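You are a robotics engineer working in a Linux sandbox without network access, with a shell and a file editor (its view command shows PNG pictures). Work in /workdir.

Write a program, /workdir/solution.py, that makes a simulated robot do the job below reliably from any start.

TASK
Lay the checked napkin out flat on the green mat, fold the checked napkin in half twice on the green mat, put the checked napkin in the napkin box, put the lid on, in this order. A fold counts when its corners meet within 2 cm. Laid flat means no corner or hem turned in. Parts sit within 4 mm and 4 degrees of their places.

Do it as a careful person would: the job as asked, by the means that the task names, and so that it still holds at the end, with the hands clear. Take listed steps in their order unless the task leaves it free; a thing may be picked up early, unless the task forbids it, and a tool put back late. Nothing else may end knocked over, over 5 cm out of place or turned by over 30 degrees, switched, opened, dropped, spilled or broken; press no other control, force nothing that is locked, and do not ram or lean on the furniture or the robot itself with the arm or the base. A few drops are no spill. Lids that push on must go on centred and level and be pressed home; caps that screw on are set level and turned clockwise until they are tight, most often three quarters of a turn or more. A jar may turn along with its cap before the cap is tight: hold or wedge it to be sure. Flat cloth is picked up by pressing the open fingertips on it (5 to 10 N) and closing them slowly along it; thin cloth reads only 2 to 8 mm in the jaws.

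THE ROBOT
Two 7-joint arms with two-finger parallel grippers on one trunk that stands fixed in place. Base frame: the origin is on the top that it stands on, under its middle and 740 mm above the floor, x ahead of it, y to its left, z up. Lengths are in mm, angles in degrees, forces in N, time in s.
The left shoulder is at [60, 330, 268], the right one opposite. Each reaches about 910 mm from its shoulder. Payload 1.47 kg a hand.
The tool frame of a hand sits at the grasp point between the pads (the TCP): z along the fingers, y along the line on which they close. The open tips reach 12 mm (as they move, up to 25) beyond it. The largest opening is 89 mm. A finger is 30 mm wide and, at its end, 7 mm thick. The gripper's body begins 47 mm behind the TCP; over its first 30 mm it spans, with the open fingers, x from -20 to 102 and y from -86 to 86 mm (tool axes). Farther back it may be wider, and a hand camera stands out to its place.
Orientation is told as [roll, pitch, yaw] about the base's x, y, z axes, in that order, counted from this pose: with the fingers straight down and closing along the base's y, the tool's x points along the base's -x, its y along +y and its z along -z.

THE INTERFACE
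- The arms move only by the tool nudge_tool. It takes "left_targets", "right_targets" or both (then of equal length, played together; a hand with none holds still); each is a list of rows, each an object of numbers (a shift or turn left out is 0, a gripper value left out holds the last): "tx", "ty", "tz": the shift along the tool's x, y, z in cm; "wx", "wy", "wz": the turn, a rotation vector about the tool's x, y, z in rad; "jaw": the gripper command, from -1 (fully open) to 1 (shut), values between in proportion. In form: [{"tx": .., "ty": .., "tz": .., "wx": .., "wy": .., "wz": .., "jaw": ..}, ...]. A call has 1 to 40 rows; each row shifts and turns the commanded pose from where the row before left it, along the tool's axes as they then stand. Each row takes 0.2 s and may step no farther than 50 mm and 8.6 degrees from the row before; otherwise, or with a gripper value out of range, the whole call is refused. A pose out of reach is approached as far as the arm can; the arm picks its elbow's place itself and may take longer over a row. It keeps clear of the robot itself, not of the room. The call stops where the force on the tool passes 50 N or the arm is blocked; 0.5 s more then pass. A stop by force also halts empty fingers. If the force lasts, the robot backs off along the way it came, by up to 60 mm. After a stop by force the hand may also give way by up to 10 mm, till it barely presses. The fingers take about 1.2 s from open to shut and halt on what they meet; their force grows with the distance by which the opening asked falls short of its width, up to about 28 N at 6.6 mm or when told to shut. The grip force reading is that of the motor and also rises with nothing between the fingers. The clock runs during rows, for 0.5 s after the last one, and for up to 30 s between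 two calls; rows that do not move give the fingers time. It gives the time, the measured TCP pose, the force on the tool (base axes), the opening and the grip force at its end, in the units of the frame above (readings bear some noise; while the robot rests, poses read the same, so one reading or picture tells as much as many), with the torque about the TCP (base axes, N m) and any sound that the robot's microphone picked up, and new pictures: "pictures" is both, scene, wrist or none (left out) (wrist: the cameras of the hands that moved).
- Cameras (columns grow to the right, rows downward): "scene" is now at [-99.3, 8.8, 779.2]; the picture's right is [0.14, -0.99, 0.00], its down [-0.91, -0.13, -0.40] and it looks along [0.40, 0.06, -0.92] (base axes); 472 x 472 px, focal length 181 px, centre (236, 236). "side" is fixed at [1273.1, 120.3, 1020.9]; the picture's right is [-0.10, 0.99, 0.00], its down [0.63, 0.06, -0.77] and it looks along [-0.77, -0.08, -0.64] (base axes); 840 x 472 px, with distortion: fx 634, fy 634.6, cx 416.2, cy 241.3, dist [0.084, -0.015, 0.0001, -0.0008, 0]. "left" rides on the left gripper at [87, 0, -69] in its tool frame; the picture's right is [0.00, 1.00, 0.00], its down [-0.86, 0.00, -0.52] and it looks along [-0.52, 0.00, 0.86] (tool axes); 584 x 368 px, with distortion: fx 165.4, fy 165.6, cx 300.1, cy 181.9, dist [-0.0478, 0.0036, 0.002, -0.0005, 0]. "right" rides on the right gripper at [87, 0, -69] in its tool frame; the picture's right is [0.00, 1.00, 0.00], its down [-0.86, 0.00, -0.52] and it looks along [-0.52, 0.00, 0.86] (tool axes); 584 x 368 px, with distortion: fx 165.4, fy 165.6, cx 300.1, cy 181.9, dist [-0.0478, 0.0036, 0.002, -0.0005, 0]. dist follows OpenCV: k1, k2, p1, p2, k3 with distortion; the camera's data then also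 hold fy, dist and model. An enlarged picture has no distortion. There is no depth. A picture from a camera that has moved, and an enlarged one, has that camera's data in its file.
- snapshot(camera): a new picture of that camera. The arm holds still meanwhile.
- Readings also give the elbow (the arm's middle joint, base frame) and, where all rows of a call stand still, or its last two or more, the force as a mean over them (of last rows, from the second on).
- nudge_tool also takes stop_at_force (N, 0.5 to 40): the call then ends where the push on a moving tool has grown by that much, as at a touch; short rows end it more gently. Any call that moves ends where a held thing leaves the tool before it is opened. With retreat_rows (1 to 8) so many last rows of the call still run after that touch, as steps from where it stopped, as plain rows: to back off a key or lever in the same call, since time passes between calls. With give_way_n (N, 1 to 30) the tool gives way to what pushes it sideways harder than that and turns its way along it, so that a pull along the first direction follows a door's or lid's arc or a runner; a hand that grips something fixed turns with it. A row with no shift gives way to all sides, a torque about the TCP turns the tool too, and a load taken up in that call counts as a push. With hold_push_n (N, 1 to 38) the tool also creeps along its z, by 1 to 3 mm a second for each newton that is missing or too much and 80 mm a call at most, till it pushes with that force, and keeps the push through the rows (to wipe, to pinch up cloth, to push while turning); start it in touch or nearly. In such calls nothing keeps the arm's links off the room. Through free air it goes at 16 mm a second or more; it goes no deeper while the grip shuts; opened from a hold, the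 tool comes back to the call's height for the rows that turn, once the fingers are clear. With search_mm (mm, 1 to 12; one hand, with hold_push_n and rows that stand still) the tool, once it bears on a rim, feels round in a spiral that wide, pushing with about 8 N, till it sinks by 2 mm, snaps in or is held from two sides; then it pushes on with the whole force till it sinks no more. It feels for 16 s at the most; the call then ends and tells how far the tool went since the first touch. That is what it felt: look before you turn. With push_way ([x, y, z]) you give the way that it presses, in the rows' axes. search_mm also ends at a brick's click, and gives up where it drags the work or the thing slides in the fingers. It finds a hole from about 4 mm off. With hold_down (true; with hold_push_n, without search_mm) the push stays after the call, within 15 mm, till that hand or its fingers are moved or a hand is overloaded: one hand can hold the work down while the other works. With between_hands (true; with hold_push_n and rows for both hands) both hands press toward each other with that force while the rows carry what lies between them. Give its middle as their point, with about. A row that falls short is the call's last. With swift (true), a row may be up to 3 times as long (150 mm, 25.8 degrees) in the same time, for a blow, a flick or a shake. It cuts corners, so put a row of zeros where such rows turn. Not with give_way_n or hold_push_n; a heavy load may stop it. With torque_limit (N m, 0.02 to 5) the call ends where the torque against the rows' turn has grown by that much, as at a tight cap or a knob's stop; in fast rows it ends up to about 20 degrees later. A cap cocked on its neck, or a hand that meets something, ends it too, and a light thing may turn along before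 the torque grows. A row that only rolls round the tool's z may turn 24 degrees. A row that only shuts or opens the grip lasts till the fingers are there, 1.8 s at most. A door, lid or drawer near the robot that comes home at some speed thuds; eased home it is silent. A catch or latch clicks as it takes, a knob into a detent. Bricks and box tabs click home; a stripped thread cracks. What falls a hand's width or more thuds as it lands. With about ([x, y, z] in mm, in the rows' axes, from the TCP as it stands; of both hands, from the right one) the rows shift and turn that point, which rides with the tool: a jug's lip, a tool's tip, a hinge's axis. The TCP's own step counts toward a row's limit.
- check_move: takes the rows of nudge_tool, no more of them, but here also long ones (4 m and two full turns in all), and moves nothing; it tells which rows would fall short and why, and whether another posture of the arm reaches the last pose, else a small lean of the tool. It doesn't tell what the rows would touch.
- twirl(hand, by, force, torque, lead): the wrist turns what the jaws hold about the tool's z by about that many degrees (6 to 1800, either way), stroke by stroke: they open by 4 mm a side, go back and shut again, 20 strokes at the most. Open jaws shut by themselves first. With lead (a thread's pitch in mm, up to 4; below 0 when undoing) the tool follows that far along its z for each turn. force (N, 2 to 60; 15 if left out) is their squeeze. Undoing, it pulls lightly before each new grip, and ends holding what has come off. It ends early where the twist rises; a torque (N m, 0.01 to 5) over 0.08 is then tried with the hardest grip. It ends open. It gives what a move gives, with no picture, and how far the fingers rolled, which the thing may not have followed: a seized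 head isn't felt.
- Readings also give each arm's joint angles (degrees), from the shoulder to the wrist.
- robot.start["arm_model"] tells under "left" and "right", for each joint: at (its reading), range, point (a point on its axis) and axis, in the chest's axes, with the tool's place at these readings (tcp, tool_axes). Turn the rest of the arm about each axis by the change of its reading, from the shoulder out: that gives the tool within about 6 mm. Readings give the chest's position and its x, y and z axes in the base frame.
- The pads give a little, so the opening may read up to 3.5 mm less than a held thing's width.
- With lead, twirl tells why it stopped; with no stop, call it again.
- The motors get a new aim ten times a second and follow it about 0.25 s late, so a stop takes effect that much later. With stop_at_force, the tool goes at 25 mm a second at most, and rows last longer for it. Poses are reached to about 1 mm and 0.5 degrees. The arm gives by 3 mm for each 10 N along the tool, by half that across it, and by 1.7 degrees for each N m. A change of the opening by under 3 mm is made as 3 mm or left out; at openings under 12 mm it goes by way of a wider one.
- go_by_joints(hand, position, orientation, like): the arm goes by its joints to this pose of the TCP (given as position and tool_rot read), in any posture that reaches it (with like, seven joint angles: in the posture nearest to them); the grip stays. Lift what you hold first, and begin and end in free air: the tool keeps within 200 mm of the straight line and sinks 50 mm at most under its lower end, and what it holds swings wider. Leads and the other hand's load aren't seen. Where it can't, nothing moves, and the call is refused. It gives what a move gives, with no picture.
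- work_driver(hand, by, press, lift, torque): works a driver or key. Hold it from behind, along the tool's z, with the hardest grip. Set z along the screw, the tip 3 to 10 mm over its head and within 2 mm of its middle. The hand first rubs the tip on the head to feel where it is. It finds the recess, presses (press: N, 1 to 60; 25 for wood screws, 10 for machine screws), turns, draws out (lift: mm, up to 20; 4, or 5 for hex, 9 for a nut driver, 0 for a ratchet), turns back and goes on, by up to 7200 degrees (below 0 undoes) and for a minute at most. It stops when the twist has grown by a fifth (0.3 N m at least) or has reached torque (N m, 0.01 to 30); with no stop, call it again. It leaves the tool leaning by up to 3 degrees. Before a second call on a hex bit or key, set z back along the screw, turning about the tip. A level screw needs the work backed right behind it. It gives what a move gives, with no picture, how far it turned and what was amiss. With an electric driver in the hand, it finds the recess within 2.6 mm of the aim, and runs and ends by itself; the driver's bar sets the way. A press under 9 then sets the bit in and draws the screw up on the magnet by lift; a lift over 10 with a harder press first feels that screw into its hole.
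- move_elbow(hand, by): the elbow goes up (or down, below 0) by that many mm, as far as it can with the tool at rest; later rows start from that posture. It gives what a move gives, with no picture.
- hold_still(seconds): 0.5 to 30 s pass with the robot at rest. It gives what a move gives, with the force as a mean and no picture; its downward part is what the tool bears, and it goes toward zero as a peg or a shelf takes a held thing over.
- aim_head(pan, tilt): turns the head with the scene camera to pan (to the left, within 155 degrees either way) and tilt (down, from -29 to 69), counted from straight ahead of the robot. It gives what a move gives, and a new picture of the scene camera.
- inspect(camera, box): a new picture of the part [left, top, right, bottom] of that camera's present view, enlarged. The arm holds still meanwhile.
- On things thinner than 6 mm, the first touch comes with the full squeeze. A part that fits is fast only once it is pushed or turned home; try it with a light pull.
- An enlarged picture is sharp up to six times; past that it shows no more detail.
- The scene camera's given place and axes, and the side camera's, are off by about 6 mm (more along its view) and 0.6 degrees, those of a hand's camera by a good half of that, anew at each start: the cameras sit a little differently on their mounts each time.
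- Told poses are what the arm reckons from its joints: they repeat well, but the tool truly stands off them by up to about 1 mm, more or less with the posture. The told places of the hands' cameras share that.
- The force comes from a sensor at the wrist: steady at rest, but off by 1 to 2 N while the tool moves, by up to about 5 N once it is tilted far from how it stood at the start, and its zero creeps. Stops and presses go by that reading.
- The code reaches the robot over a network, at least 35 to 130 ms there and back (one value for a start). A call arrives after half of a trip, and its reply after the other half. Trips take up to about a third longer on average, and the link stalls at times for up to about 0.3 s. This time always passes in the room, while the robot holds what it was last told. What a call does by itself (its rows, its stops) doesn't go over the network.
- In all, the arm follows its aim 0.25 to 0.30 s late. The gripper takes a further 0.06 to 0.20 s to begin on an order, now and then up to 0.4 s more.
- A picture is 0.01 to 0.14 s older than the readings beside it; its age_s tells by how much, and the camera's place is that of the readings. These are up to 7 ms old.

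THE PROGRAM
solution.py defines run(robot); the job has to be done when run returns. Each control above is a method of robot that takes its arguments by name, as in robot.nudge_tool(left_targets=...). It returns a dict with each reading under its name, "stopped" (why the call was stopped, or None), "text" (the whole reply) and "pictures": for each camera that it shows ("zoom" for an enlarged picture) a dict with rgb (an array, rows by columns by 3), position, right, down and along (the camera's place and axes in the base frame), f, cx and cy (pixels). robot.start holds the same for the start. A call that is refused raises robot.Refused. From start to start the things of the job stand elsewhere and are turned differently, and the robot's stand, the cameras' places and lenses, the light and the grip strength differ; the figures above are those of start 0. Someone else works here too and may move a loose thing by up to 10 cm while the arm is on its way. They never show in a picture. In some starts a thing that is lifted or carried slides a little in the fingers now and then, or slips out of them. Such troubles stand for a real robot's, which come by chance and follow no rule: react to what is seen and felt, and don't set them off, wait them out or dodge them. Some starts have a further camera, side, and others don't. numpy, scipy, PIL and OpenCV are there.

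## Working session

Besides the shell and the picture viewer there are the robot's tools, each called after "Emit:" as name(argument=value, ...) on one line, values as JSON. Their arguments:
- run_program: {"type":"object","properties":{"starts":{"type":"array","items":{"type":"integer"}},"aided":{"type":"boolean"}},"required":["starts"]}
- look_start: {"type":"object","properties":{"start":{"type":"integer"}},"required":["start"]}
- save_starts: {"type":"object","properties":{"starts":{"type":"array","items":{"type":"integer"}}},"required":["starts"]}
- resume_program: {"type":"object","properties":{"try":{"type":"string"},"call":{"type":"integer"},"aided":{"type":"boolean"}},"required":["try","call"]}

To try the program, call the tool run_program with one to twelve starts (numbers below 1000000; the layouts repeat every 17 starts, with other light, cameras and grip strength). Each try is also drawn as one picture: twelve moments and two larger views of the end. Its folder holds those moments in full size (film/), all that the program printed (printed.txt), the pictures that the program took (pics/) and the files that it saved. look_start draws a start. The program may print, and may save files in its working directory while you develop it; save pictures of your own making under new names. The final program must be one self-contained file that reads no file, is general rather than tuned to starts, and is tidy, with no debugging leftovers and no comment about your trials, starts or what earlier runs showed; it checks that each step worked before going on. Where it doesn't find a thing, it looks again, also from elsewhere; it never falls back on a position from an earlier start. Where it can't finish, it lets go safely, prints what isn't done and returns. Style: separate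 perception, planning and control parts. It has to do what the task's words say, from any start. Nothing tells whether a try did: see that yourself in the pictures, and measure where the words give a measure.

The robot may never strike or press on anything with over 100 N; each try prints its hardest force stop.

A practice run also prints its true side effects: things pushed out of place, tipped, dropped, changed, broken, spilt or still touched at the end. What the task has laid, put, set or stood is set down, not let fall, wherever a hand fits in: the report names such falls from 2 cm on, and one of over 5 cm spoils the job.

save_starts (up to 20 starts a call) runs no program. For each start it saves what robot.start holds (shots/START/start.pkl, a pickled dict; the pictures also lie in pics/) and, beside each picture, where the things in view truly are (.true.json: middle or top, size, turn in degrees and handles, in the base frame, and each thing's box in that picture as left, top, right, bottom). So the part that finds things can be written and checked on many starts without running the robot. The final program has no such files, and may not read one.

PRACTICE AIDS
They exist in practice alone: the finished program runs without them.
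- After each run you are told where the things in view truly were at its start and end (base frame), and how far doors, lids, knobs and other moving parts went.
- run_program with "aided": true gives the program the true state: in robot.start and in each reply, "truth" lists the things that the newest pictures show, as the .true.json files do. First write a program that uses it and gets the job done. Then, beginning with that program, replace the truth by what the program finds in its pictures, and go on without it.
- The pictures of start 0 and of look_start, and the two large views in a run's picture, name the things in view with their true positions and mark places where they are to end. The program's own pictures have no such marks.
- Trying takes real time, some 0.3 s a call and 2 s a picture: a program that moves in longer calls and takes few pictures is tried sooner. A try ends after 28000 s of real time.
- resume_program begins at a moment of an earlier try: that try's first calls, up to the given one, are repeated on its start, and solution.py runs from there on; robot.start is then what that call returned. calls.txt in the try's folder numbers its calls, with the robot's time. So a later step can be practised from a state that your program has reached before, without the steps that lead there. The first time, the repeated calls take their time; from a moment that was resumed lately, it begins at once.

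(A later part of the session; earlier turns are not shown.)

```bash
cd /workdir; wc -l src/*.py dev/*.py; cat src/a_base.py src/c_plan.py
```

```text
   108 src/a_base.py
   454 src/b_see.py
   621 src/c_plan.py
   212 src/d_control.py
   409 src/e_job.py
    55 dev/base.py
     8 dev/build.py
    16 dev/cam.py
   321 dev/ctl0.py
    19 dev/e1.py
    92 dev/e2.py
   934 dev/e27.py
    61 dev/e28.py
     8 dev/ed.py
    69 dev/hook.py
    32 dev/lib.py
    21 dev/mont.py
    10 dev/pinches.py
     9 dev/t1.py
    15 dev/t2.py
    26 dev/t27.py
     7 dev/t28.py
    11 dev/t3.py
     5 dev/t4.py
    17 dev/t5.py
    11 dev/t6.py
   122 dev/x23.py
    43 dev/x25.py
    80 dev/x28.py
    55 dev/x29.py
    78 dev/x30.py
    82 dev/x32.py
    40 dev/xlib.py
  4051 total
"""Lays a napkin out flat, folds it twice, puts it in its box and puts the lid on.

The file has five parts: geometry, perception, planning, control and the job itself.
Lengths are in mm, angles in degrees, forces in N; places are in the robot's base frame.
"""
import itertools
from dataclasses import dataclass, field, replace

import cv2
import numpy as np
from scipy.optimize import least_squares
from scipy.spatial.transform import Rotation

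HANDS = ('left', 'right')
SHOULDER = {'left': np.array([60., 330.]), 'right': np.array([60., -330.])}
UP = np.array([0., 0., 1.])


class Setback(Exception):
    """A step did not work out; it may be tried again after a new look."""


class GiveUp(Exception):
    """The job cannot be finished."""


# ======================================================================================
# Geometry
# ======================================================================================

def length(v):
    return float(np.linalg.norm(v))


def unit(v):
    return np.asarray(v, float) / max(length(v), 1e-9)


def heading(v):
    return float(np.degrees(np.arctan2(v[1], v[0])))


def way(angle):
    return np.array([np.cos(np.radians(angle)), np.sin(np.radians(angle))])


def left_of(v):
    return np.array([-v[1], v[0]])


def wrap(angle, period=360):
    return (angle + period / 2) % period - period / 2


def turned(v, angle):
    c, s = way(angle)
    return np.asarray(v) @ np.array([[c, s], [-s, c]])


def normal_toward(along, toward):
    """The unit normal of a direction, on the side that `toward` points to."""
    normal = left_of(unit(along))
    return normal if normal @ toward >= 0 else -normal


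def at_height(xy, z):
    xy = np.asarray(xy, float)
    return np.concatenate([xy, np.full(xy.shape[:-1] + (1,), float(z))], -1)


def distance_to_segment(points, a, b):
    share = np.clip((points - a) @ (b - a) / max((b - a) @ (b - a), 1e-9), 0, 1)
    return np.linalg.norm(points - a - np.multiply.outer(share, b - a), axis=-1)


def fit_line(points):
    """A point on the line through the points, its way from first to last, and the scatter."""
    middle = points.mean(0)
    along = np.linalg.svd(points - middle, full_matrices=False)[2][0]
    along = along if along @ (points[-1] - points[0]) >= 0 else -along
    return middle, along, float(np.std((points - middle) @ left_of(along)))


def crossing(point_a, way_a, point_b, way_b):
    steps = np.linalg.lstsq(np.stack([way_a, -way_b], 1), point_b - point_a, rcond=None)[0]
    return point_a + steps[0] * way_a


def gap_between(a, b):
    """How far two convex polygons are apart at least; below zero where they overlap."""
    normals = [left_of(unit(q - p)) for shape in (a, b) for p, q in zip(shape, np.roll(shape, 1, 0))]
    return max(max((a @ n).min() - (b @ n).max(), (b @ n).min() - (a @ n).max()) for n in normals)


@dataclass
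class Block:
    """An upright square block: the box, or the lid without its bow."""
    centre: np.ndarray
    yaw: float
    side: float
    top: float
    foot: float = 0.

    def corners(self):
        return self.centre + np.array([way(self.yaw + 45 + 90 * k) for k in range(4)]) * self.side / 2 ** .5

    def vertices(self):
        return np.vstack([at_height(self.corners(), self.foot), at_height(self.corners(), self.top)])


# ======================================================================================
# Planning
# ======================================================================================
# A pose is [x, y, z, yaw, lean about x, lean about y] of a TCP. Its yaw is not wrapped, so
# that it also tells how far the wrist is wound. A stance is a dict of poses by hand.

TIP = 24.5             # how far nearly shut fingertips reach beyond the TCP
FREE_HEIGHT = 110.     # a TCP this high clears everything on the table
INSET = 17.            # from a side hem to the middle of a finger
HEM_INSET = 17.
DEEP, SHALLOW = 39., 15.    # from the held hem to the middle of a pinch
BITE = 28.             # from an edge to the inner finger that takes it for a fold
PACKING_BITE = 36.     # the same for the thick crease of the folded napkin
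NARROW_GAP = 121.      # the least distance between the hands when their cameras point outward
PACKED_RUN = 150.      # from the wall behind the packed napkin to the fingers on its crease
NEARLY_FLAT = 0.75     # the share of the napkin's area from which its four edges are taken to be in sight
REST = {'left': np.array([300., 480., 260., -180., 0., 0.]),
        'right': np.array([300., -480., 260., -180., 0., 0.])}


def pose_at(xy, z, yaw, lean=(0., 0.)):
    return np.array([xy[0], xy[1], z, yaw, lean[0], lean[1]], float)


def tip_pose(xy, height, yaw, lean=(0., 0.)):
    """The pose that puts the fingertips at a place; the hand leans along `lean` by its length."""
    lean = np.asarray(lean, float)
    return pose_at(xy + TIP * np.radians(lean), height + TIP, yaw, left_of(lean))


def finger_reach(opening):
    """How far the fingertips reach beyond the TCP; they swing on links."""
    return np.sqrt(53.4 ** 2 - (opening / 2 - 9) ** 2) - 27.9


def shifted(pose, xy=(0., 0.), z=0.):
    return pose + np.array([xy[0], xy[1], z, 0, 0, 0])


def raised(pose, z=FREE_HEIGHT):
    return shifted(pose, z=max(z - pose[2], 0))


def lifted(stance, z):
    return {hand: shifted(pose, z=z) for hand, pose in stance.items()}


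def tool_axes(pose):
    turn = Rotation.from_rotvec([*pose[4:], 0], degrees=True) * Rotation.from_euler('z', pose[3], degrees=True)
    return turn.as_matrix() @ np.diag([-1., 1., -1.])


def easy_yaw(hand, xy):
    """The yaw at which the wrist is in the middle of its range."""
    return heading(np.asarray(xy[:2]) - SHOULDER[hand]) - 180


def yaws_closing_along(hand, xy, direction):
    yaw = easy_yaw(hand, xy)
    yaw += wrap(heading(direction) - 90 - yaw, 180)
    return [yaw, yaw - 180, yaw + 180]


def wrist_of(pose):
    return pose[:3] + 282 * np.array([np.radians(pose[5]), -np.radians(pose[4]), 1])


def arm_slack(hand, pose):
    """How far a pose is from the arm's limits of reach and wrist turn; below zero beyond them."""
    reach = 720 - length(wrist_of(pose) - [*SHOULDER[hand], 268])
    from_base = length(pose[:2] - SHOULDER[hand]) - np.interp(pose[2], (100, 280), (200, 170))
    twist = 152 - abs(pose[3] - easy_yaw(hand, pose))
    return min(reach, from_base, twist, pose[0] - np.interp(pose[2], (100, 250), (140, 85)))


def forearm_points(hand, pose):
    shoulder, wrist = np.array([*SHOULDER[hand], 268]), wrist_of(pose)
    span, along = min(length(wrist - shoulder), 728), unit(wrist - shoulder)
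    ahead = (298 ** 2 + span ** 2 - 431 ** 2) / (2 * span)
    elbow = shoulder + ahead * along + np.sqrt(max(298 ** 2 - ahead ** 2, 0)) * unit(UP - along[2] * along)
    return np.vstack([np.linspace(elbow, wrist, 10), np.linspace(wrist, pose[:3], 6)[1:-1]])


def hand_footprint(pose):
    return pose[:2] + turned(np.array([[45., 90.], [-125., 90.], [-125., -90.], [45., -90.]]), pose[3])


def pair_slack(stance):
    """How much room the two arms and hands leave each other."""
    left, right = (forearm_points(hand, stance[hand]) for hand in HANDS)
    arms = np.linalg.norm(left[:, None] - right, axis=-1).min() - 105
    if length(stance['left'][:2] - stance['right'][:2]) > 400:
        return arms
    return min(arms, gap_between(*(hand_footprint(stance[hand]) for hand in HANDS)) - 10)


def slack(stances):
    """The least room along a list of stances."""
    least = np.inf
    for stance in stances:
        least = min([least] + [arm_slack(hand, pose) for hand, pose in stance.items()])
        if len(stance) == 2 and least >= 0:
            least = min(least, pair_slack(stance))
        if least < 0:
            break
    return least


def parted(stance):
    """A stance with the hands drawn away from each other."""
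    apart = 70 * unit((stance['left'] - stance['right'])[:2])
    return {hand: hover_pose(hand, pose[:2] + sign * apart, pose[2], pose[3])
            for (hand, pose), sign in zip(stance.items(), (1, -1))}


def swing(start, end):
    """Stances that take each hand from one pose to another on an arc round its arm's base."""
    def polar(hand, pose):
        offset = pose[:2] - SHOULDER[hand]
        return np.array([length(offset), heading(offset), *pose[2:]])

    def between(share):
        mixed = {hand: (1 - share) * polar(hand, start[hand]) + share * polar(hand, end[hand]) for hand in HANDS}
        return {hand: np.array([*SHOULDER[hand] + p[0] * way(p[1]), *p[2:]]) for hand, p in mixed.items()}

    rates = [100 * (between(a)[hand] - between(b)[hand]) for hand in HANDS for a, b in ((0, 0.01), (0.99, 1))]
    count = int(max(max(length(rate[:3]) / 48, length(rate[3:]) / 8.3) for rate in rates)) + 1
    return [between((k + 1) / count) for k in range(count)]


def plan_travel(now, goal):
    """Stances that take both hands through free air to a goal without meeting."""
    def path(stops):
        return [start] + [stance for a, b in zip([start] + stops, stops + [end]) for stance in swing(a, b)]

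    def room(stances):
        return min(map(pair_slack, stances))

    start, end = ({hand: raised(stance[hand]) for hand in HANDS} for stance in (now, goal))
    detours = ([[]] + [[{**start, hand: end[hand]}] for hand in HANDS]
               + [[{**end, hand: REST[hand]}] for hand in HANDS] + [[REST]])
    routes = [before + detour + after for detour in detours
              for before in ([], [parted(start)]) for after in ([], [parted(end)])]
    enough = min(5, pair_slack(start) - 1, pair_slack(end) - 1)
    best = next((p for p in map(path, routes) if room(p) >= enough), None) or max(map(path, routes), key=room)
    return best[:-1] + [end, goal][:1 + any(goal[hand][2] < FREE_HEIGHT for hand in HANDS)]


def work_centre(mat):
    """The place on the mat where both hands work best."""
    return np.clip([390., 0.], mat.centre - [45, 80], mat.centre + [45, 80])


def survey_pose(centre):
    return pose_at(centre - [70, 0], 370, -180, (0, -12))


def hover_pose(hand, xy, z, yaw=None):
    """A pose over a place, drawn toward or away from the arm's base as far as its reach needs."""
    offset = np.maximum(xy, [150, -np.inf]) - SHOULDER[hand]
    radius = np.clip(length(offset), 215, np.sqrt(712 ** 2 - (z + 14) ** 2))
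    return pose_at(SHOULDER[hand] + radius * unit(offset), z, easy_yaw(hand, xy) if yaw is None else yaw)


# ----- box and lid --------------------------------------------------------------------

def base_footprints():
    return [shoulder + 75 * np.array([way(a) for a in range(0, 360, 30)]) for shoulder in SHOULDER.values()]


def plan_route(block, goal, obstacles, mat):
    """Places that lead a block to its goal past the obstacles, the goal last; None if there is no way."""
    obstacles = obstacles + base_footprints()
    allowed = [min(8, gap_between(block.corners(), o) - 2, gap_between(goal.corners(), o) - 2) for o in obstacles]
    middle = (block.centre + goal.centre) / 2
    detours = [[]] + [[replace(block, centre=middle + [dx, dy], yaw=yaw)]
                      for dx, dy in sorted(itertools.product(range(-180, 181, 60), repeat=2), key=length)
                      for yaw in (goal.yaw, block.yaw) if mat.low[0] < middle[0] + dx < mat.high[0] - 60]
    for detour in detours:
        stops = [block, *detour, goal]
        places = [replace(block, centre=a.centre + share * (b.centre - a.centre), yaw=a.yaw + share * (b.yaw - a.yaw))
                  for a, b in zip(stops, stops[1:]) for share in np.linspace(0, 1, 9)[1:]]
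        if all(gap_between(place.corners(), o) >= least for place in places for o, least in zip(obstacles, allowed)):
            return places
    return None


def riding_pose(pose, block, place):
    """Where a hand that holds a block goes when the block goes to another place."""
    turn = place.yaw - block.yaw
    return pose_at(place.centre + turned(pose[:2] - block.centre, turn), pose[2], pose[3] + turn)


def carried(block, grip, pose):
    """Where a block is once the hand that took it at `grip` has gone to `pose`."""
    turn = pose[3] - grip[3]
    return replace(block, centre=pose[:2] + turned(block.centre - grip[:2], turn), yaw=block.yaw + turn)


def grips_on(name, block, hand):
    """The poses in which a hand can take the box by a wall or the lid by its bow."""
    for k in range(4):
        outward = way(block.yaw + 90 * k)
        xy = block.centre + (name == 'box') * outward * (BOX.side / 2 - 1.5)
        for yaw in yaws_closing_along(hand, xy, outward):
            yield pose_at(xy, 40 if name == 'box' else LID.top + 25, yaw)


def plan_carry(name, block, route, hand, cloth=None):
    """The poses of a hand that carries a block along a route, the grip first; None if it cannot."""
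    def worth(poses):
        room = min(slack([{hand: pose} for pose in poses + [raised(poses[0]), raised(poses[-1])]]), 60)
        if cloth is not None and room > 0 and name == 'box':
            room *= np.clip(np.linalg.norm(cloth.outline - poses[0][:2], axis=1).min() / 60, 0.01, 1)
        return room

    best = max(([grip] + [riding_pose(grip, block, place) for place in route]
                for grip in grips_on(name, block, hand)), key=worth)
    return best if worth(best) > 0 else None


def parking_places(name, block, mat):
    """Places beside the work for the box or the lid, the nearest first."""
    side = 1 if name == 'box' else -1
    y = work_centre(mat)[1] + side * 385
    y = max(y, block.centre[1]) if side > 0 else min(y, block.centre[1])
    places = [replace(block, centre=np.array([x, y]), yaw=block.yaw - wrap(block.yaw, 90))
              for x in np.arange(mat.high[0] - 100, mat.low[0] + 100, -25)]
    places = [p for p in places if min(gap_between(p.corners(), base) for base in base_footprints()) > 70]
    return sorted(places, key=lambda place: length(place.centre - block.centre))


def intruders(seen, known, mat):
    """Those of the blocks in sight that have come nearer to the work than they were."""
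    def distance(block):
        return abs(block.centre[1] - work_centre(mat)[1])

    return {name: block for name, block in seen.items() if distance(block) < min(distance(known[name]), 385) - 35}


def plan_capping(lid, box, hand):
    """The grip on the lid and the place on the box that a hand can bring it to; None if it cannot."""
< truncated lines 388-472 >
...olds on the hems of a nearly flat napkin. A turned-in edge is left to hang, since a pinch would fix it."""
    short = shortfalls(cloth, outer_square(cloth))
    wear = 6 if last is not None and last.hold.kind == 'hem' else 25
    flaws = [(short[k] + short[k - 3] + 2 * max(NAPKIN - 4 - hold.width, 0) + wear * reuse(hold, last), hold)
             for k, hold in enumerate(edge_holds(cloth, SHALLOW))]
    return [replace(hold, width=NAPKIN) for _, hold in sorted(flaws, key=lambda item: item[0])]


def hem_end(cloth, corner, sign):
    """Where the hem that leaves a corner, ahead or back along the outline, is lost from sight."""
    points = cloth.along_outline(corner.index, 0, sign * (NAPKIN + 40))
    end, lag = 25, 14
    while end < len(points) - 1:
        run = unit(points[end] - points[0])
        if (unit(points[end] - points[end - lag]) @ run < np.cos(np.radians(38))
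                or length(points[end] - points[0]) > NAPKIN + 8):
            break
        end += 1
    run = unit(points[end - lag] - points[0])
    for k in range(50, end - 35, 20):
        if cloth.follows_checks(points[k] + 22 * sign * left_of(run), points[k + 10] - points[k - 10]) < 0.1:
            return points[k]
    return points[np.argmax((points[:end] - points[0]) @ run)]


def hem_holds(cloth, last):
    """Holds along a hem that runs out from a clear corner, the most promising first."""
    found = []
    for corner, sign in itertools.product([c for c in cloth.corners if c.clear], (1, -1)):
        end = hem_end(cloth, corner, sign)
        other = min(cloth.corners, key=lambda c: length(c.place - end))
        end, quality = (other.place, other.quality) if length(other.place - end) < 20 else (end, 0)
        reach = length(end - corner.place)
        whole = other.clear and quality > 0 and reach > NAPKIN - 22
        if reach > 0.62 * NAPKIN and cloth.share > 0.33:
            hold = replace(edge_hold(corner.place, end, cloth.centre, SHALLOW), width=NAPKIN)
            if not whole or cloth.share < 0.62:
                hold = loose_hold(cloth, [p + (DEEP - SHALLOW) * hold.inward for p in hold.places], hold.inward)
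            found.append((2 * reach / NAPKIN + corner.quality + quality + whole - reuse(hold, last), hold))
    return [hold for _, hold in sorted(found, key=lambda item: -item[0])]


def pair_holds(cloth):
    """Holds on two clear corners that are near enough to each other to share a hem."""
    pairs = itertools.combinations([corner for corner in cloth.corners if corner.clear], 2)
    return [loose_hold(cloth, [corner.place + 30 * corner.inward for corner in (a, b)],
                       normal_toward(b.place - a.place, a.inward + b.inward), depth=21)
            for a, b in sorted(pairs, key=lambda pair: -pair[0].quality - pair[1].quality)
            if 120 < length(a.place - b.place) < NAPKIN + 10]


def far_ends(cloth):
    points = cloth.outline[::2]
    apart = np.linalg.norm(points[:, None] - points, axis=-1)
    return points[list(np.unravel_index(apart.argmax(), apart.shape))]


def diagonal_holds(cloth):
    """Holds on both ends of a napkin that is drawn out along its diagonal; they lay it as a triangle."""
    a, b = far_ends(cloth)
    along = unit(b - a)
    return [loose_hold(cloth, [a + 40 * along, b - 40 * along], side * normal_toward(along, cloth.centre - a),
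                       width=min(length(b - a) + 44, 414)) for side in (1, -1) if length(b - a) > 1.1 * NAPKIN]


def triangle_holds(cloth, depth):
    """Holds on one end of a triangle and on its apex, far enough in to catch the top layer alone."""
    ends = far_ends(cloth)
    heights = np.abs((cloth.outline - ends[0]) @ left_of(unit(ends[1] - ends[0])))
    if length(ends[1] - ends[0]) < 1.1 * NAPKIN or heights.max() < 135 or not 0.36 < cloth.share < 0.7:
        return []
    apex = cloth.outline[heights.argmax()]
    if cloth.share * NAPKIN ** 2 > 0.78 * heights.max() * length(ends[1] - ends[0]):
        return []
    inside = apex + depth * (unit(ends[0] - apex) + unit(ends[1] - apex))
    edges = [edge_hold(apex, end, cloth.centre, DEEP, INSET) for end in sorted(ends, key=lambda e: -length(e - apex))]
    return [loose_hold(cloth, [inside, edge.places[1]], edge.inward) for edge in edges]


def tip_holds(cloth, clear, last):
    """Holds for one hand on the clear corners, or on the other tips of the outline; those that trailed first."""
    def promise(corner):
        trailed = last is not None and (corner.place - cloth.centre) @ last.course < 0
        return corner.quality + length(corner.place - cloth.centre) / 150 + 0.5 * trailed

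    tips = sorted((corner for corner in cloth.corners if corner.clear == clear), key=promise, reverse=True)
    ways = [tip.inward if clear else unit(tip.inward + unit(cloth.centre - tip.place)) for tip in tips]
    return [loose_hold(cloth, [tip.place + (29 if clear else 36) * inward], inward) for tip, inward in zip(tips, ways)]


def is_free(places, blocks):
    """Whether fingers that come down on the places keep clear of the box's walls and of the lid."""
    def outside(block):
        return np.abs(turned(places - block.centre, -block.yaw)).max(-1) - block.side / 2

    return (np.abs(outside(blocks['box'])) > 38) & (outside(blocks['lid']) > 38)


def heap_hold(cloth, blocks):
    depth = cv2.distanceTransform(cloth.mask.astype(np.uint8), cv2.DIST_L2, 5) * is_free(cloth.top.xy, blocks)
    place = cloth.top.xy[np.unravel_index(depth.argmax(), depth.shape)]
    return Hold('heap', [place], cloth.along_checks(place, way(90)))


def unfolding_holds(cloth, blocks, history):
    """The holds worth trying on a napkin that is not yet flat, the best first, given the lays so far."""
    last = history[-1] if history else None
    kinds = [lay.hold.kind for lay in history]
    tries = len(list(itertools.takewhile('loose'.__eq__, reversed(kinds))))
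    holds = square_holds(cloth, last) if cloth.share > NEARLY_FLAT else []
    if kinds[-1:] in (['tip'], ['heap']):
        holds += pair_holds(cloth) + diagonal_holds(cloth) + hem_holds(cloth, last)
    elif tries < 5:
        holds += triangle_holds(cloth, 38 + 12 * min(tries, 3)) + hem_holds(cloth, last)
    heap, tips = [heap_hold(cloth, blocks)], tip_holds(cloth, False, last)
    holds += tip_holds(cloth, True, last) + (tips + heap if history else heap + tips)
    return [hold for hold in holds if is_free(np.array(hold.places), blocks).all()]


def sweeping_holds(cloth):
    """Holds from which the fingers can sweep out the two edges that are turned in the most."""
    holds = edge_holds(cloth, 48)
    return max(holds[0::2], holds[1::2], key=lambda pair: pair[0].width + pair[1].width)


# ----- moves with the napkin ----------------------------------------------------------

@dataclass
class Grasp:
    """Which hand takes which place of a hold, and at what yaw."""
    hold: Hold
    yaws: dict

    @property
    def middle(self):
        return np.mean(self.hold.places, 0)

    @property
    def gap(self):
        return length(self.hold.places[0] - self.hold.places[-1])

    def stance(self, middle, height, turn=0., gap=None, lean=0.):
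        scale = gap / self.gap if gap else 1
        return {hand: tip_pose(middle + scale * turned(place - self.middle, turn), height, yaw + turn,
                               turned(self.hold.inward, turn) * lean)
                for (hand, yaw), place in zip(self.yaws.items(), self.hold.places)}

    def pinning(self, opening, rise):
        """The stance with the inner fingers on the places and the outer ones `rise` higher; the lower ones touch."""
        lean = np.clip(rise / (opening + 7), -0.22, 0.22)
        height = (opening / 2 + 7) * abs(lean) + finger_reach(opening) - TIP
        return self.stance(self.middle - self.hold.inward * opening / 2, height, lean=np.degrees(lean))

    def lift(self, middle, height, turn):
        """Stances that lift the napkin and bring it, turned, over another place."""
        return [self.stance(self.middle + share * (middle - self.middle), 70 + share ** .6 * (height - 70), share * turn)
                for share in np.linspace(0, 1, 7)]


def grasps_for(hold):
    """Every way to put hands on a hold."""
    closing = hold.closing or [hold.inward] * len(hold.places)
    for hands in itertools.permutations(HANDS, len(hold.places)):
        for yaws in itertools.product(*map(yaws_closing_along, hands, hold.places, closing)):
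            grasp = Grasp(hold, dict(zip(hands, yaws)))
            if slack([grasp.stance(grasp.middle, 0), grasp.stance(grasp.middle, FREE_HEIGHT)]) >= 0:
                yield grasp


@dataclass
class Lay:
    """How the hands lay the napkin down: turned by `turn`, along `course`, counted from `origin`."""
    grasp: Grasp
    turn: float
    course: np.ndarray
    origin: np.ndarray
    profile: list

    @property
    def hold(self):
        return self.grasp.hold

    def stances(self, gap=None):
        return [self.grasp.stance(self.origin + run * self.course, height, self.turn, gap)
                for run, height in self.profile]

    def lift(self):
        run, height = self.profile[0]
        return self.grasp.lift(self.origin + run * self.course, height, self.turn)


def feasible(options, stances_of):
    """Of lays with their costs, those that the arms have room for: the cheapest for each grasp and course."""
    given = set()
    for _, lay in sorted(options, key=lambda option: option[0]):
        key = (id(lay.grasp), *lay.course)
        if key not in given and slack(stances_of(lay)) > 3 and slack(lay.lift()) >= 0:
            given.add(key)
            yield lay


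def plan_hang(hold, mat):
    """Lifts a hold high with one hand and trails the cloth out across the mat."""
    profile = [(-450, 425), (-435, 385), (-350, 330), (-200, 190), (-50, 45), (0, 12)]
    options = []
    for grasp, side, dx in itertools.product(grasps_for(hold), (1, -1), (0, 40, -40)):
        course = way(90 * side)
        origin = np.clip(work_centre(mat) + [dx, 0] + 200 * course, mat.low + 50, mat.high - 50)
        turn = wrap(heading(-course) - heading(hold.inward))
        options.append((abs(dx) + 0.1 * abs(turn) + 30 * (side < 0), Lay(grasp, turn, course, origin, profile)))
    return feasible(options, Lay.stances)


def plan_spread(hold, mat):
    """Lifts a hold with both hands and lays the napkin out by trailing it; the origin is where they let go."""
    diagonal = hold.width > NAPKIN
    drop = (260 if diagonal else NAPKIN) - hold.depth
    ending = ([(-65, 30), (-30, 5), (-25, 3)] if hold.kind == 'hem' else [(-35, 42), (8, hold.depth - 4), (-10, 7)])
    middles = [np.clip(work_centre(mat) + shift, mat.centre - [55, 115], mat.centre + [55, 115])
               for shift in ((0, 0), (-50, 0), (50, 30), (-50, -60), (0, 60), (50, 90))]
    options = []
    for grasp, course, spare in itertools.product(grasps_for(hold), (180, 0, 90, -90), (65, 25, -15)):
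        turn = wrap(course + 180 - heading(hold.inward))
        travel = drop + spare + 10
        profile = [(-travel, drop + 17), (12 - travel, drop - 13), (-0.55 * travel, 0.56 * drop)] + ending
        for rank, middle in enumerate(middles):
            lay = Lay(grasp, turn, way(course), middle + (NAPKIN / 2 - hold.depth) * way(course), profile)
            cost = 0.2 * abs(turn) + (150 if diagonal else 25) * abs(way(course)[1]) + 3 * rank - spare
            options.append((cost, lay))
    return feasible(options, lambda lay: lay.stances(hold.width - 2 * hold.inset))


def plan_unfolding(holds, mat):
    for hold in holds:
        yield from itertools.islice((plan_spread if len(hold.places) == 2 else plan_hang)(hold, mat), 2)


def plan_fold(holds, mat, courses, hanging):
    """Lifts a hold and trails the napkin's free half onto the mat; the origin is where its hem comes to lie."""
    profile = [(-70, hanging + 22), (-60, hanging + 2), (0, hanging - 18), (90, hanging - 42), (200, hanging - 147)]
    options = []
    for rank, hold in enumerate(holds):
        for grasp, course, dx, dy in itertools.product(grasps_for(hold), courses, (0, -30, 30), (0, 45, -45, 80)):
            turn = wrap(course - heading(hold.inward))
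            middle = work_centre(mat) + [dx, dy]
            outline = np.array([[1, 1], [1, -1], [-1.4, 1], [-1.4, -1]]) * [NAPKIN / 4, hold.width / 2]
            if mat.margin(middle + turned(outline, course)) > 18:
                cost = 8 * rank + 0.1 * length([dx, dy]) + 0.1 * abs(turn) + abs(wrap(course, 90))
                options.append((cost, Lay(grasp, turn, way(course), middle - NAPKIN / 4 * way(course), profile)))
    return feasible(options, lambda lay: lay.stances() + [
        lay.grasp.stance(lay.origin + run * lay.course, 0, lay.turn) for run in (-10, 60)])


def first_folds(cloth, mat):
    short = shortfalls(cloth, outer_square(cloth))
    holds = edge_holds(cloth, SHALLOW)
    holds = [holds[k] for k in np.argsort(short + np.roll(short, -1))]
    return plan_fold(holds, mat, (90, -90, 80, 100, -80, -100), NAPKIN - BITE)


def second_folds(cloth, mat):
    holds = [hold for hold in edge_holds(cloth, BITE, NARROW_GAP) if hold.width < 0.7 * NAPKIN]
    return plan_fold(holds, mat, (0, 180, 15, -15, 165, -165), NAPKIN - BITE)


def aim_at_corners(lay, lower, weights):
    """The lay with its origin where the hands bring the held edge onto the lower corners, and its course squared."""
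    along = lower[1] - lower[0]
    skew = np.clip(wrap(heading(normal_toward(along, lay.course)) - heading(lay.course)), -8, 8) * 2 * min(weights)
    course = turned(lay.course, skew)
    half = normal_toward(course, along) * lay.hold.width / 2
    origin = np.average([lower[0] + half, lower[1] - half], 0, weights) + (BITE - 1) * course
    return replace(lay, turn=lay.turn + skew, course=course, origin=origin)


def flattening_grasp(lay):
    """Where the inner fingers pin the top layer of a fold while the outer ones sweep its edge out."""
    stance = lay.grasp.stance(lay.origin + 32 * lay.course, 0, lay.turn)
    hold = replace(lay.hold, places=[pose[:2] for pose in stance.values()], inward=lay.course)
    return Grasp(hold, {hand: pose[3] for hand, pose in stance.items()})


def plan_packing(cloth, toward_crease, box):
    """Lifts the folded napkin by its crease and draws it over a wall into the box; the origin is that wall."""
    crease = min(edge_holds(cloth, PACKING_BITE), key=lambda hold: hold.inward @ toward_crease)
    profile = [(-30, 190), (-25, 150), (40, 125), (80, 98), (100, 55), (118, 24), (PACKED_RUN, 13)]
    options = []
    for grasp, k in itertools.product(grasps_for(replace(crease, places=[np.mean(crease.places, 0)])), range(4)):
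        course = way(box.yaw + 90 * k)
        turn = wrap(heading(-course) - heading(crease.inward))
        lay = Lay(grasp, turn, course, box.centre - BOX_INSIDE / 2 * course, profile)
        options.append((abs(turn) - min(slack(lay.stances()), 40), lay))
    return feasible(options, Lay.stances)
```

```bash
cd /workdir; cat src/d_control.py
```

```text
# ======================================================================================
# Control
# ======================================================================================

WIDE_OPEN = 89.
PINCH_OPENINGS = {'hem': 2 * (BITE - SHALLOW), 'loose': 32., 'tip': 30., 'heap': 44.}
COMPLIANCE = np.array([0.15, 0.15, 0.3])    # how far the arm gives for each newton


class Arms:
    """Moves the hands along stances and keeps track of their commanded poses."""

    def __init__(self, robot):
        self.robot = robot
        self.readings = dict(robot.start)
        self.aim = {hand: self.measured(hand) for hand in HANDS}

    def call(self, control, **arguments):
        try:
            reply = getattr(self.robot, control)(**arguments)
        except self.robot.Refused as refusal:
            raise Setback(f'{control} was refused: {refusal}')
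        self.readings.update(reply)
        return reply

    def measured(self, hand):
        turn = Rotation.from_euler('xyz', self.readings[f'{hand}_tool_rot'], degrees=True)
        axis = turn.apply(UP)
        lean = unit(np.cross(UP, axis)) * np.degrees(np.arccos(np.clip(axis[2], -1, 1)))
        yaw = (Rotation.from_rotvec(lean, degrees=True).inv() * turn).as_rotvec(degrees=True)[2]
        position = self.readings[f'{hand}_position']
        wound = self.readings[f'{hand}_joint angles'][6] * (1 if hand == 'left' else -1)
        expected = easy_yaw(hand, position) + wound
        return pose_at(position, position[2], expected + wrap(yaw - expected), lean)

    def opening(self, hand):
        return self.readings[f'{hand}_opening']

    def push(self, hand):
        return self.readings[f'{hand}_force'][2]

    def holds(self, hand):
        return self.opening(hand) > 0.5

    def squeezes(self, hand):
        return self.readings[f'{hand}_gripper_force'] > 10

    def stance(self, hands, xy=(0., 0.), z=0.):
        return {hand: shifted(self.aim[hand], xy, z) for hand in hands}

    def rows(self, stances, openings, step, turn):
        """The stances, each with its opening, and as many between them as keep the steps and turns small."""
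        rows, last = [], self.aim
        for stance, jaws in zip(stances, openings):
            change = {hand: pose - last[hand] for hand, pose in stance.items()}
            count = int(max(max(length(c[:3]) / step, length(c[3:]) / turn) for c in change.values())) + 1
            rows += [({hand: last[hand] + change[hand] * (k + 1) / count for hand in stance}, jaws)
                     for k in range(count)]
            last = stance
        return rows

    def targets(self, rows):
        """The rows as the robot takes them."""
        targets, last = {f'{hand}_targets': [] for hand in rows[0][0]}, self.aim
        for stance, jaws in rows:
            for hand, pose in stance.items():
                axes = tool_axes(last[hand])
                shift = axes.T @ (pose - last[hand])[:3] / 10
                turn = Rotation.from_matrix(axes.T @ tool_axes(pose)).as_rotvec()
                row = dict(zip(('tx', 'ty', 'tz', 'wx', 'wy', 'wz'), map(float, [*shift, *turn])))
                if jaws is not None:
                    row['jaw'] = float(np.clip(1 - 2 * jaws / WIDE_OPEN, -1, 1))
                targets[f'{hand}_targets'].append(row)
            last = stance
        return targets

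    def reaches(self, stances):
        """Whether the robot finds the stances within reach from where the hands are."""
        rows = self.rows(stances, [None] * len(stances), step=400, turn=90)
        return 'fall short' not in self.call('check_move', **self.targets(rows))['text']

    def move(self, stances, opening=None, step=40., may_stop=False, guarded=True, **options):
        """Moves through the stances; `opening` is one for all of them or a list. Tells whether it was stopped."""
        rows = self.rows(stances, opening if isinstance(opening, list) else [opening] * len(stances), step, 8.4)
        if guarded and min(pair_slack({**self.aim, **stance}) for stance, _ in rows) < min(pair_slack(self.aim), 0) - 12:
            raise Setback('the hands would come too close to each other')
        for first in range(0, len(rows), 40):
            stopped = self.send(rows[first:first + 40], options)
            if stopped and not may_stop:
                raise Setback(stopped)
            if stopped:
                return True
        return False

    def send(self, rows, options):
        stopped = self.call('nudge_tool', **self.targets(rows), **options)['stopped']
        for hand, aim in rows[-1][0].items():
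            pose = self.measured(hand)
            pose[:3] -= COMPLIANCE * self.readings[f'{hand}_force']
            error = pose - aim
            if 'hold_push_n' not in options and (length(error[:3]) > 15 or length(error[3:]) > 6):
                stopped = stopped or f'the {hand} hand fell short of its aim'
            self.aim[hand] = aim + error * (1 if stopped else np.array([1, 1, 1, 0.3, 0.3, 0.3]))
        return stopped

    def wait(self, hands, rows=1, opening=None, **options):
        self.move([self.stance(hands)] * rows, opening, **options)

    def travel(self, goal, opening=WIDE_OPEN):
        """Takes empty hands through free air; a hand with no goal goes out of the way."""
        goal = {**REST, **goal}
        stances = plan_travel(self.aim, goal)
        self.move(stances, [None] + [opening] * (len(stances) - 1), step=49)

    def press(self, hands, force):
        for _ in range(4):
            self.wait(hands, 2, hold_push_n=force)
            if all(self.push(hand) > 0.5 * force for hand in hands):
                return

    def pinch(self, grasp):
        """Presses the open fingers onto the cloth and shuts them; this takes the top layer alone."""
        stance, opening = grasp.stance(grasp.middle, 0), PINCH_OPENINGS[grasp.hold.kind]
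        for height in (18, 7) if grasp.hold.kind == 'heap' else ():
            self.move([lifted(stance, 60), lifted(stance, height)], opening, step=20)
            self.wait(stance, opening=0)
            self.move([self.stance(stance, z=14)], may_stop=True)
            if all(map(self.holds, stance)):
                return
        for wider in (0, 8, 16):
            self.move([lifted(stance, 14), lifted(stance, 2.5)], opening + wider)
            self.press(stance, 5 + wider / 5)
            self.wait(stance, opening=0, hold_push_n=5 + wider / 5)
            self.move([self.stance(stance, z=14)], may_stop=True)
            stance = {hand: pose for hand, pose in stance.items() if not self.holds(hand)}
            if not stance:
                return
        raise Setback('the fingers are empty')

    def stroke(self, grasp, openings, rise, force):
        """Works the outer fingers along the table, `rise` higher than the inner ones, which keep their places."""
        openings = [float(opening) for opening in openings]
        stances = [grasp.pinning(max(opening, 4), rise) for opening in openings]
        self.move([lifted(stances[0], 34), lifted(stances[0], 4)], openings[0], step=25)
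        self.press(grasp.yaws, force)
        self.wait(grasp.yaws, 2, hold_push_n=force)
        sink = {hand: self.aim[hand][2] - pose[2] for hand, pose in stances[0].items()}
        DEV.note('sink', sink)
        self.move([{hand: shifted(pose, z=sink[hand]) for hand, pose in stance.items()} for stance in stances], openings)
        self.move([self.stance(grasp.yaws, z=16)], may_stop=True)

    def scoop(self, grasp, thickness):
        """Scrapes an edge up with the outer fingers against the inner ones; this takes all layers."""
        openings = np.repeat(np.arange(grasp.hold.depth + 10, 11, -5), 2)
        self.stroke(grasp, [*openings, 0, 0, 0, 0, 0], rise=-thickness - 1.9, force=8)
        if not all(map(self.holds, grasp.yaws)):
            raise Setback('the fingers are empty')

    def sweep(self, grasp, widest):
        """Pins the cloth with the inner fingers and brushes its edge flat with the outer ones."""
        self.stroke(grasp, np.arange(14, widest + 1, 4), rise=2.5, force=4)

    def stretch(self, widest):
        """Parts the hands until the cloth between them is taut, and tells how far apart they may be."""
        apart = self.aim['left'][:2] - self.aim['right'][:2]
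        half = unit(apart) * max(widest - length(apart), 0) / 2
        self.move([{'left': shifted(self.aim['left'], half), 'right': shifted(self.aim['right'], -half)}],
                  step=3.5, may_stop=True, stop_at_force=2.5)
        if not all(map(self.holds, HANDS)):
            raise Setback('the cloth has slipped from the fingers')
        return length(self.aim['left'][:2] - self.aim['right'][:2]) - 6

    def smooth_out(self, hands, stroke):
        """Opens the fingers while they press, which undoes their pinch, and draws the cloth along."""
        self.press(hands, 3)
        self.move([self.stance(hands)] * 3 + [self.stance(hands, stroke), self.stance(hands, stroke, 30)],
                  [12, 19, 26, None, None], step=8)

    def let_fall_outward(self, hands, inward):
        """Opens the hands by their outer fingers alone, so that the held edge falls outward, and rises."""
        openings = [12., 20., 28., 28.]
        self.move([self.stance(hands, -inward * o / 2) for o in openings] + [self.stance(hands, -14 * inward, 32)],
                  openings + [None], step=15)


class Eyes:
    """Takes pictures, and keeps what it has learnt about the mounts of the hands' cameras."""

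    def __init__(self, arms):
        self.arms = arms
        self.mounts = {camera: np.zeros(6) for camera in (*HANDS, 'scene')}

    def snapshot(self, camera):
        return View(self.arms.call('snapshot', camera=camera)['pictures'][camera], self.mounts[camera])

    def close_up(self, camera, points, view=None):
        """An enlarged view that shows the points, as far as the camera's present view has them."""
        view = view or self.snapshot(camera)
        pixels = view.project(points)
        pixels = pixels[np.isfinite(pixels).all(1)]
        size = view.picture['rgb'].shape[1::-1]
        low = np.clip(pixels.min(0, initial=1e4), 0, size)
        high = np.clip(pixels.max(0, initial=-1e4), 0, size)
        if min(high - low) < 12:
            return view
        reply = self.arms.call('inspect', camera=camera, box=[int(v) for v in (*low, *high)])
        return View(reply['pictures']['zoom'], self.mounts[camera])

    def turn_head(self, pan, tilt):
        return View(self.arms.call('aim_head', pan=pan, tilt=tilt)['pictures']['scene'])
```

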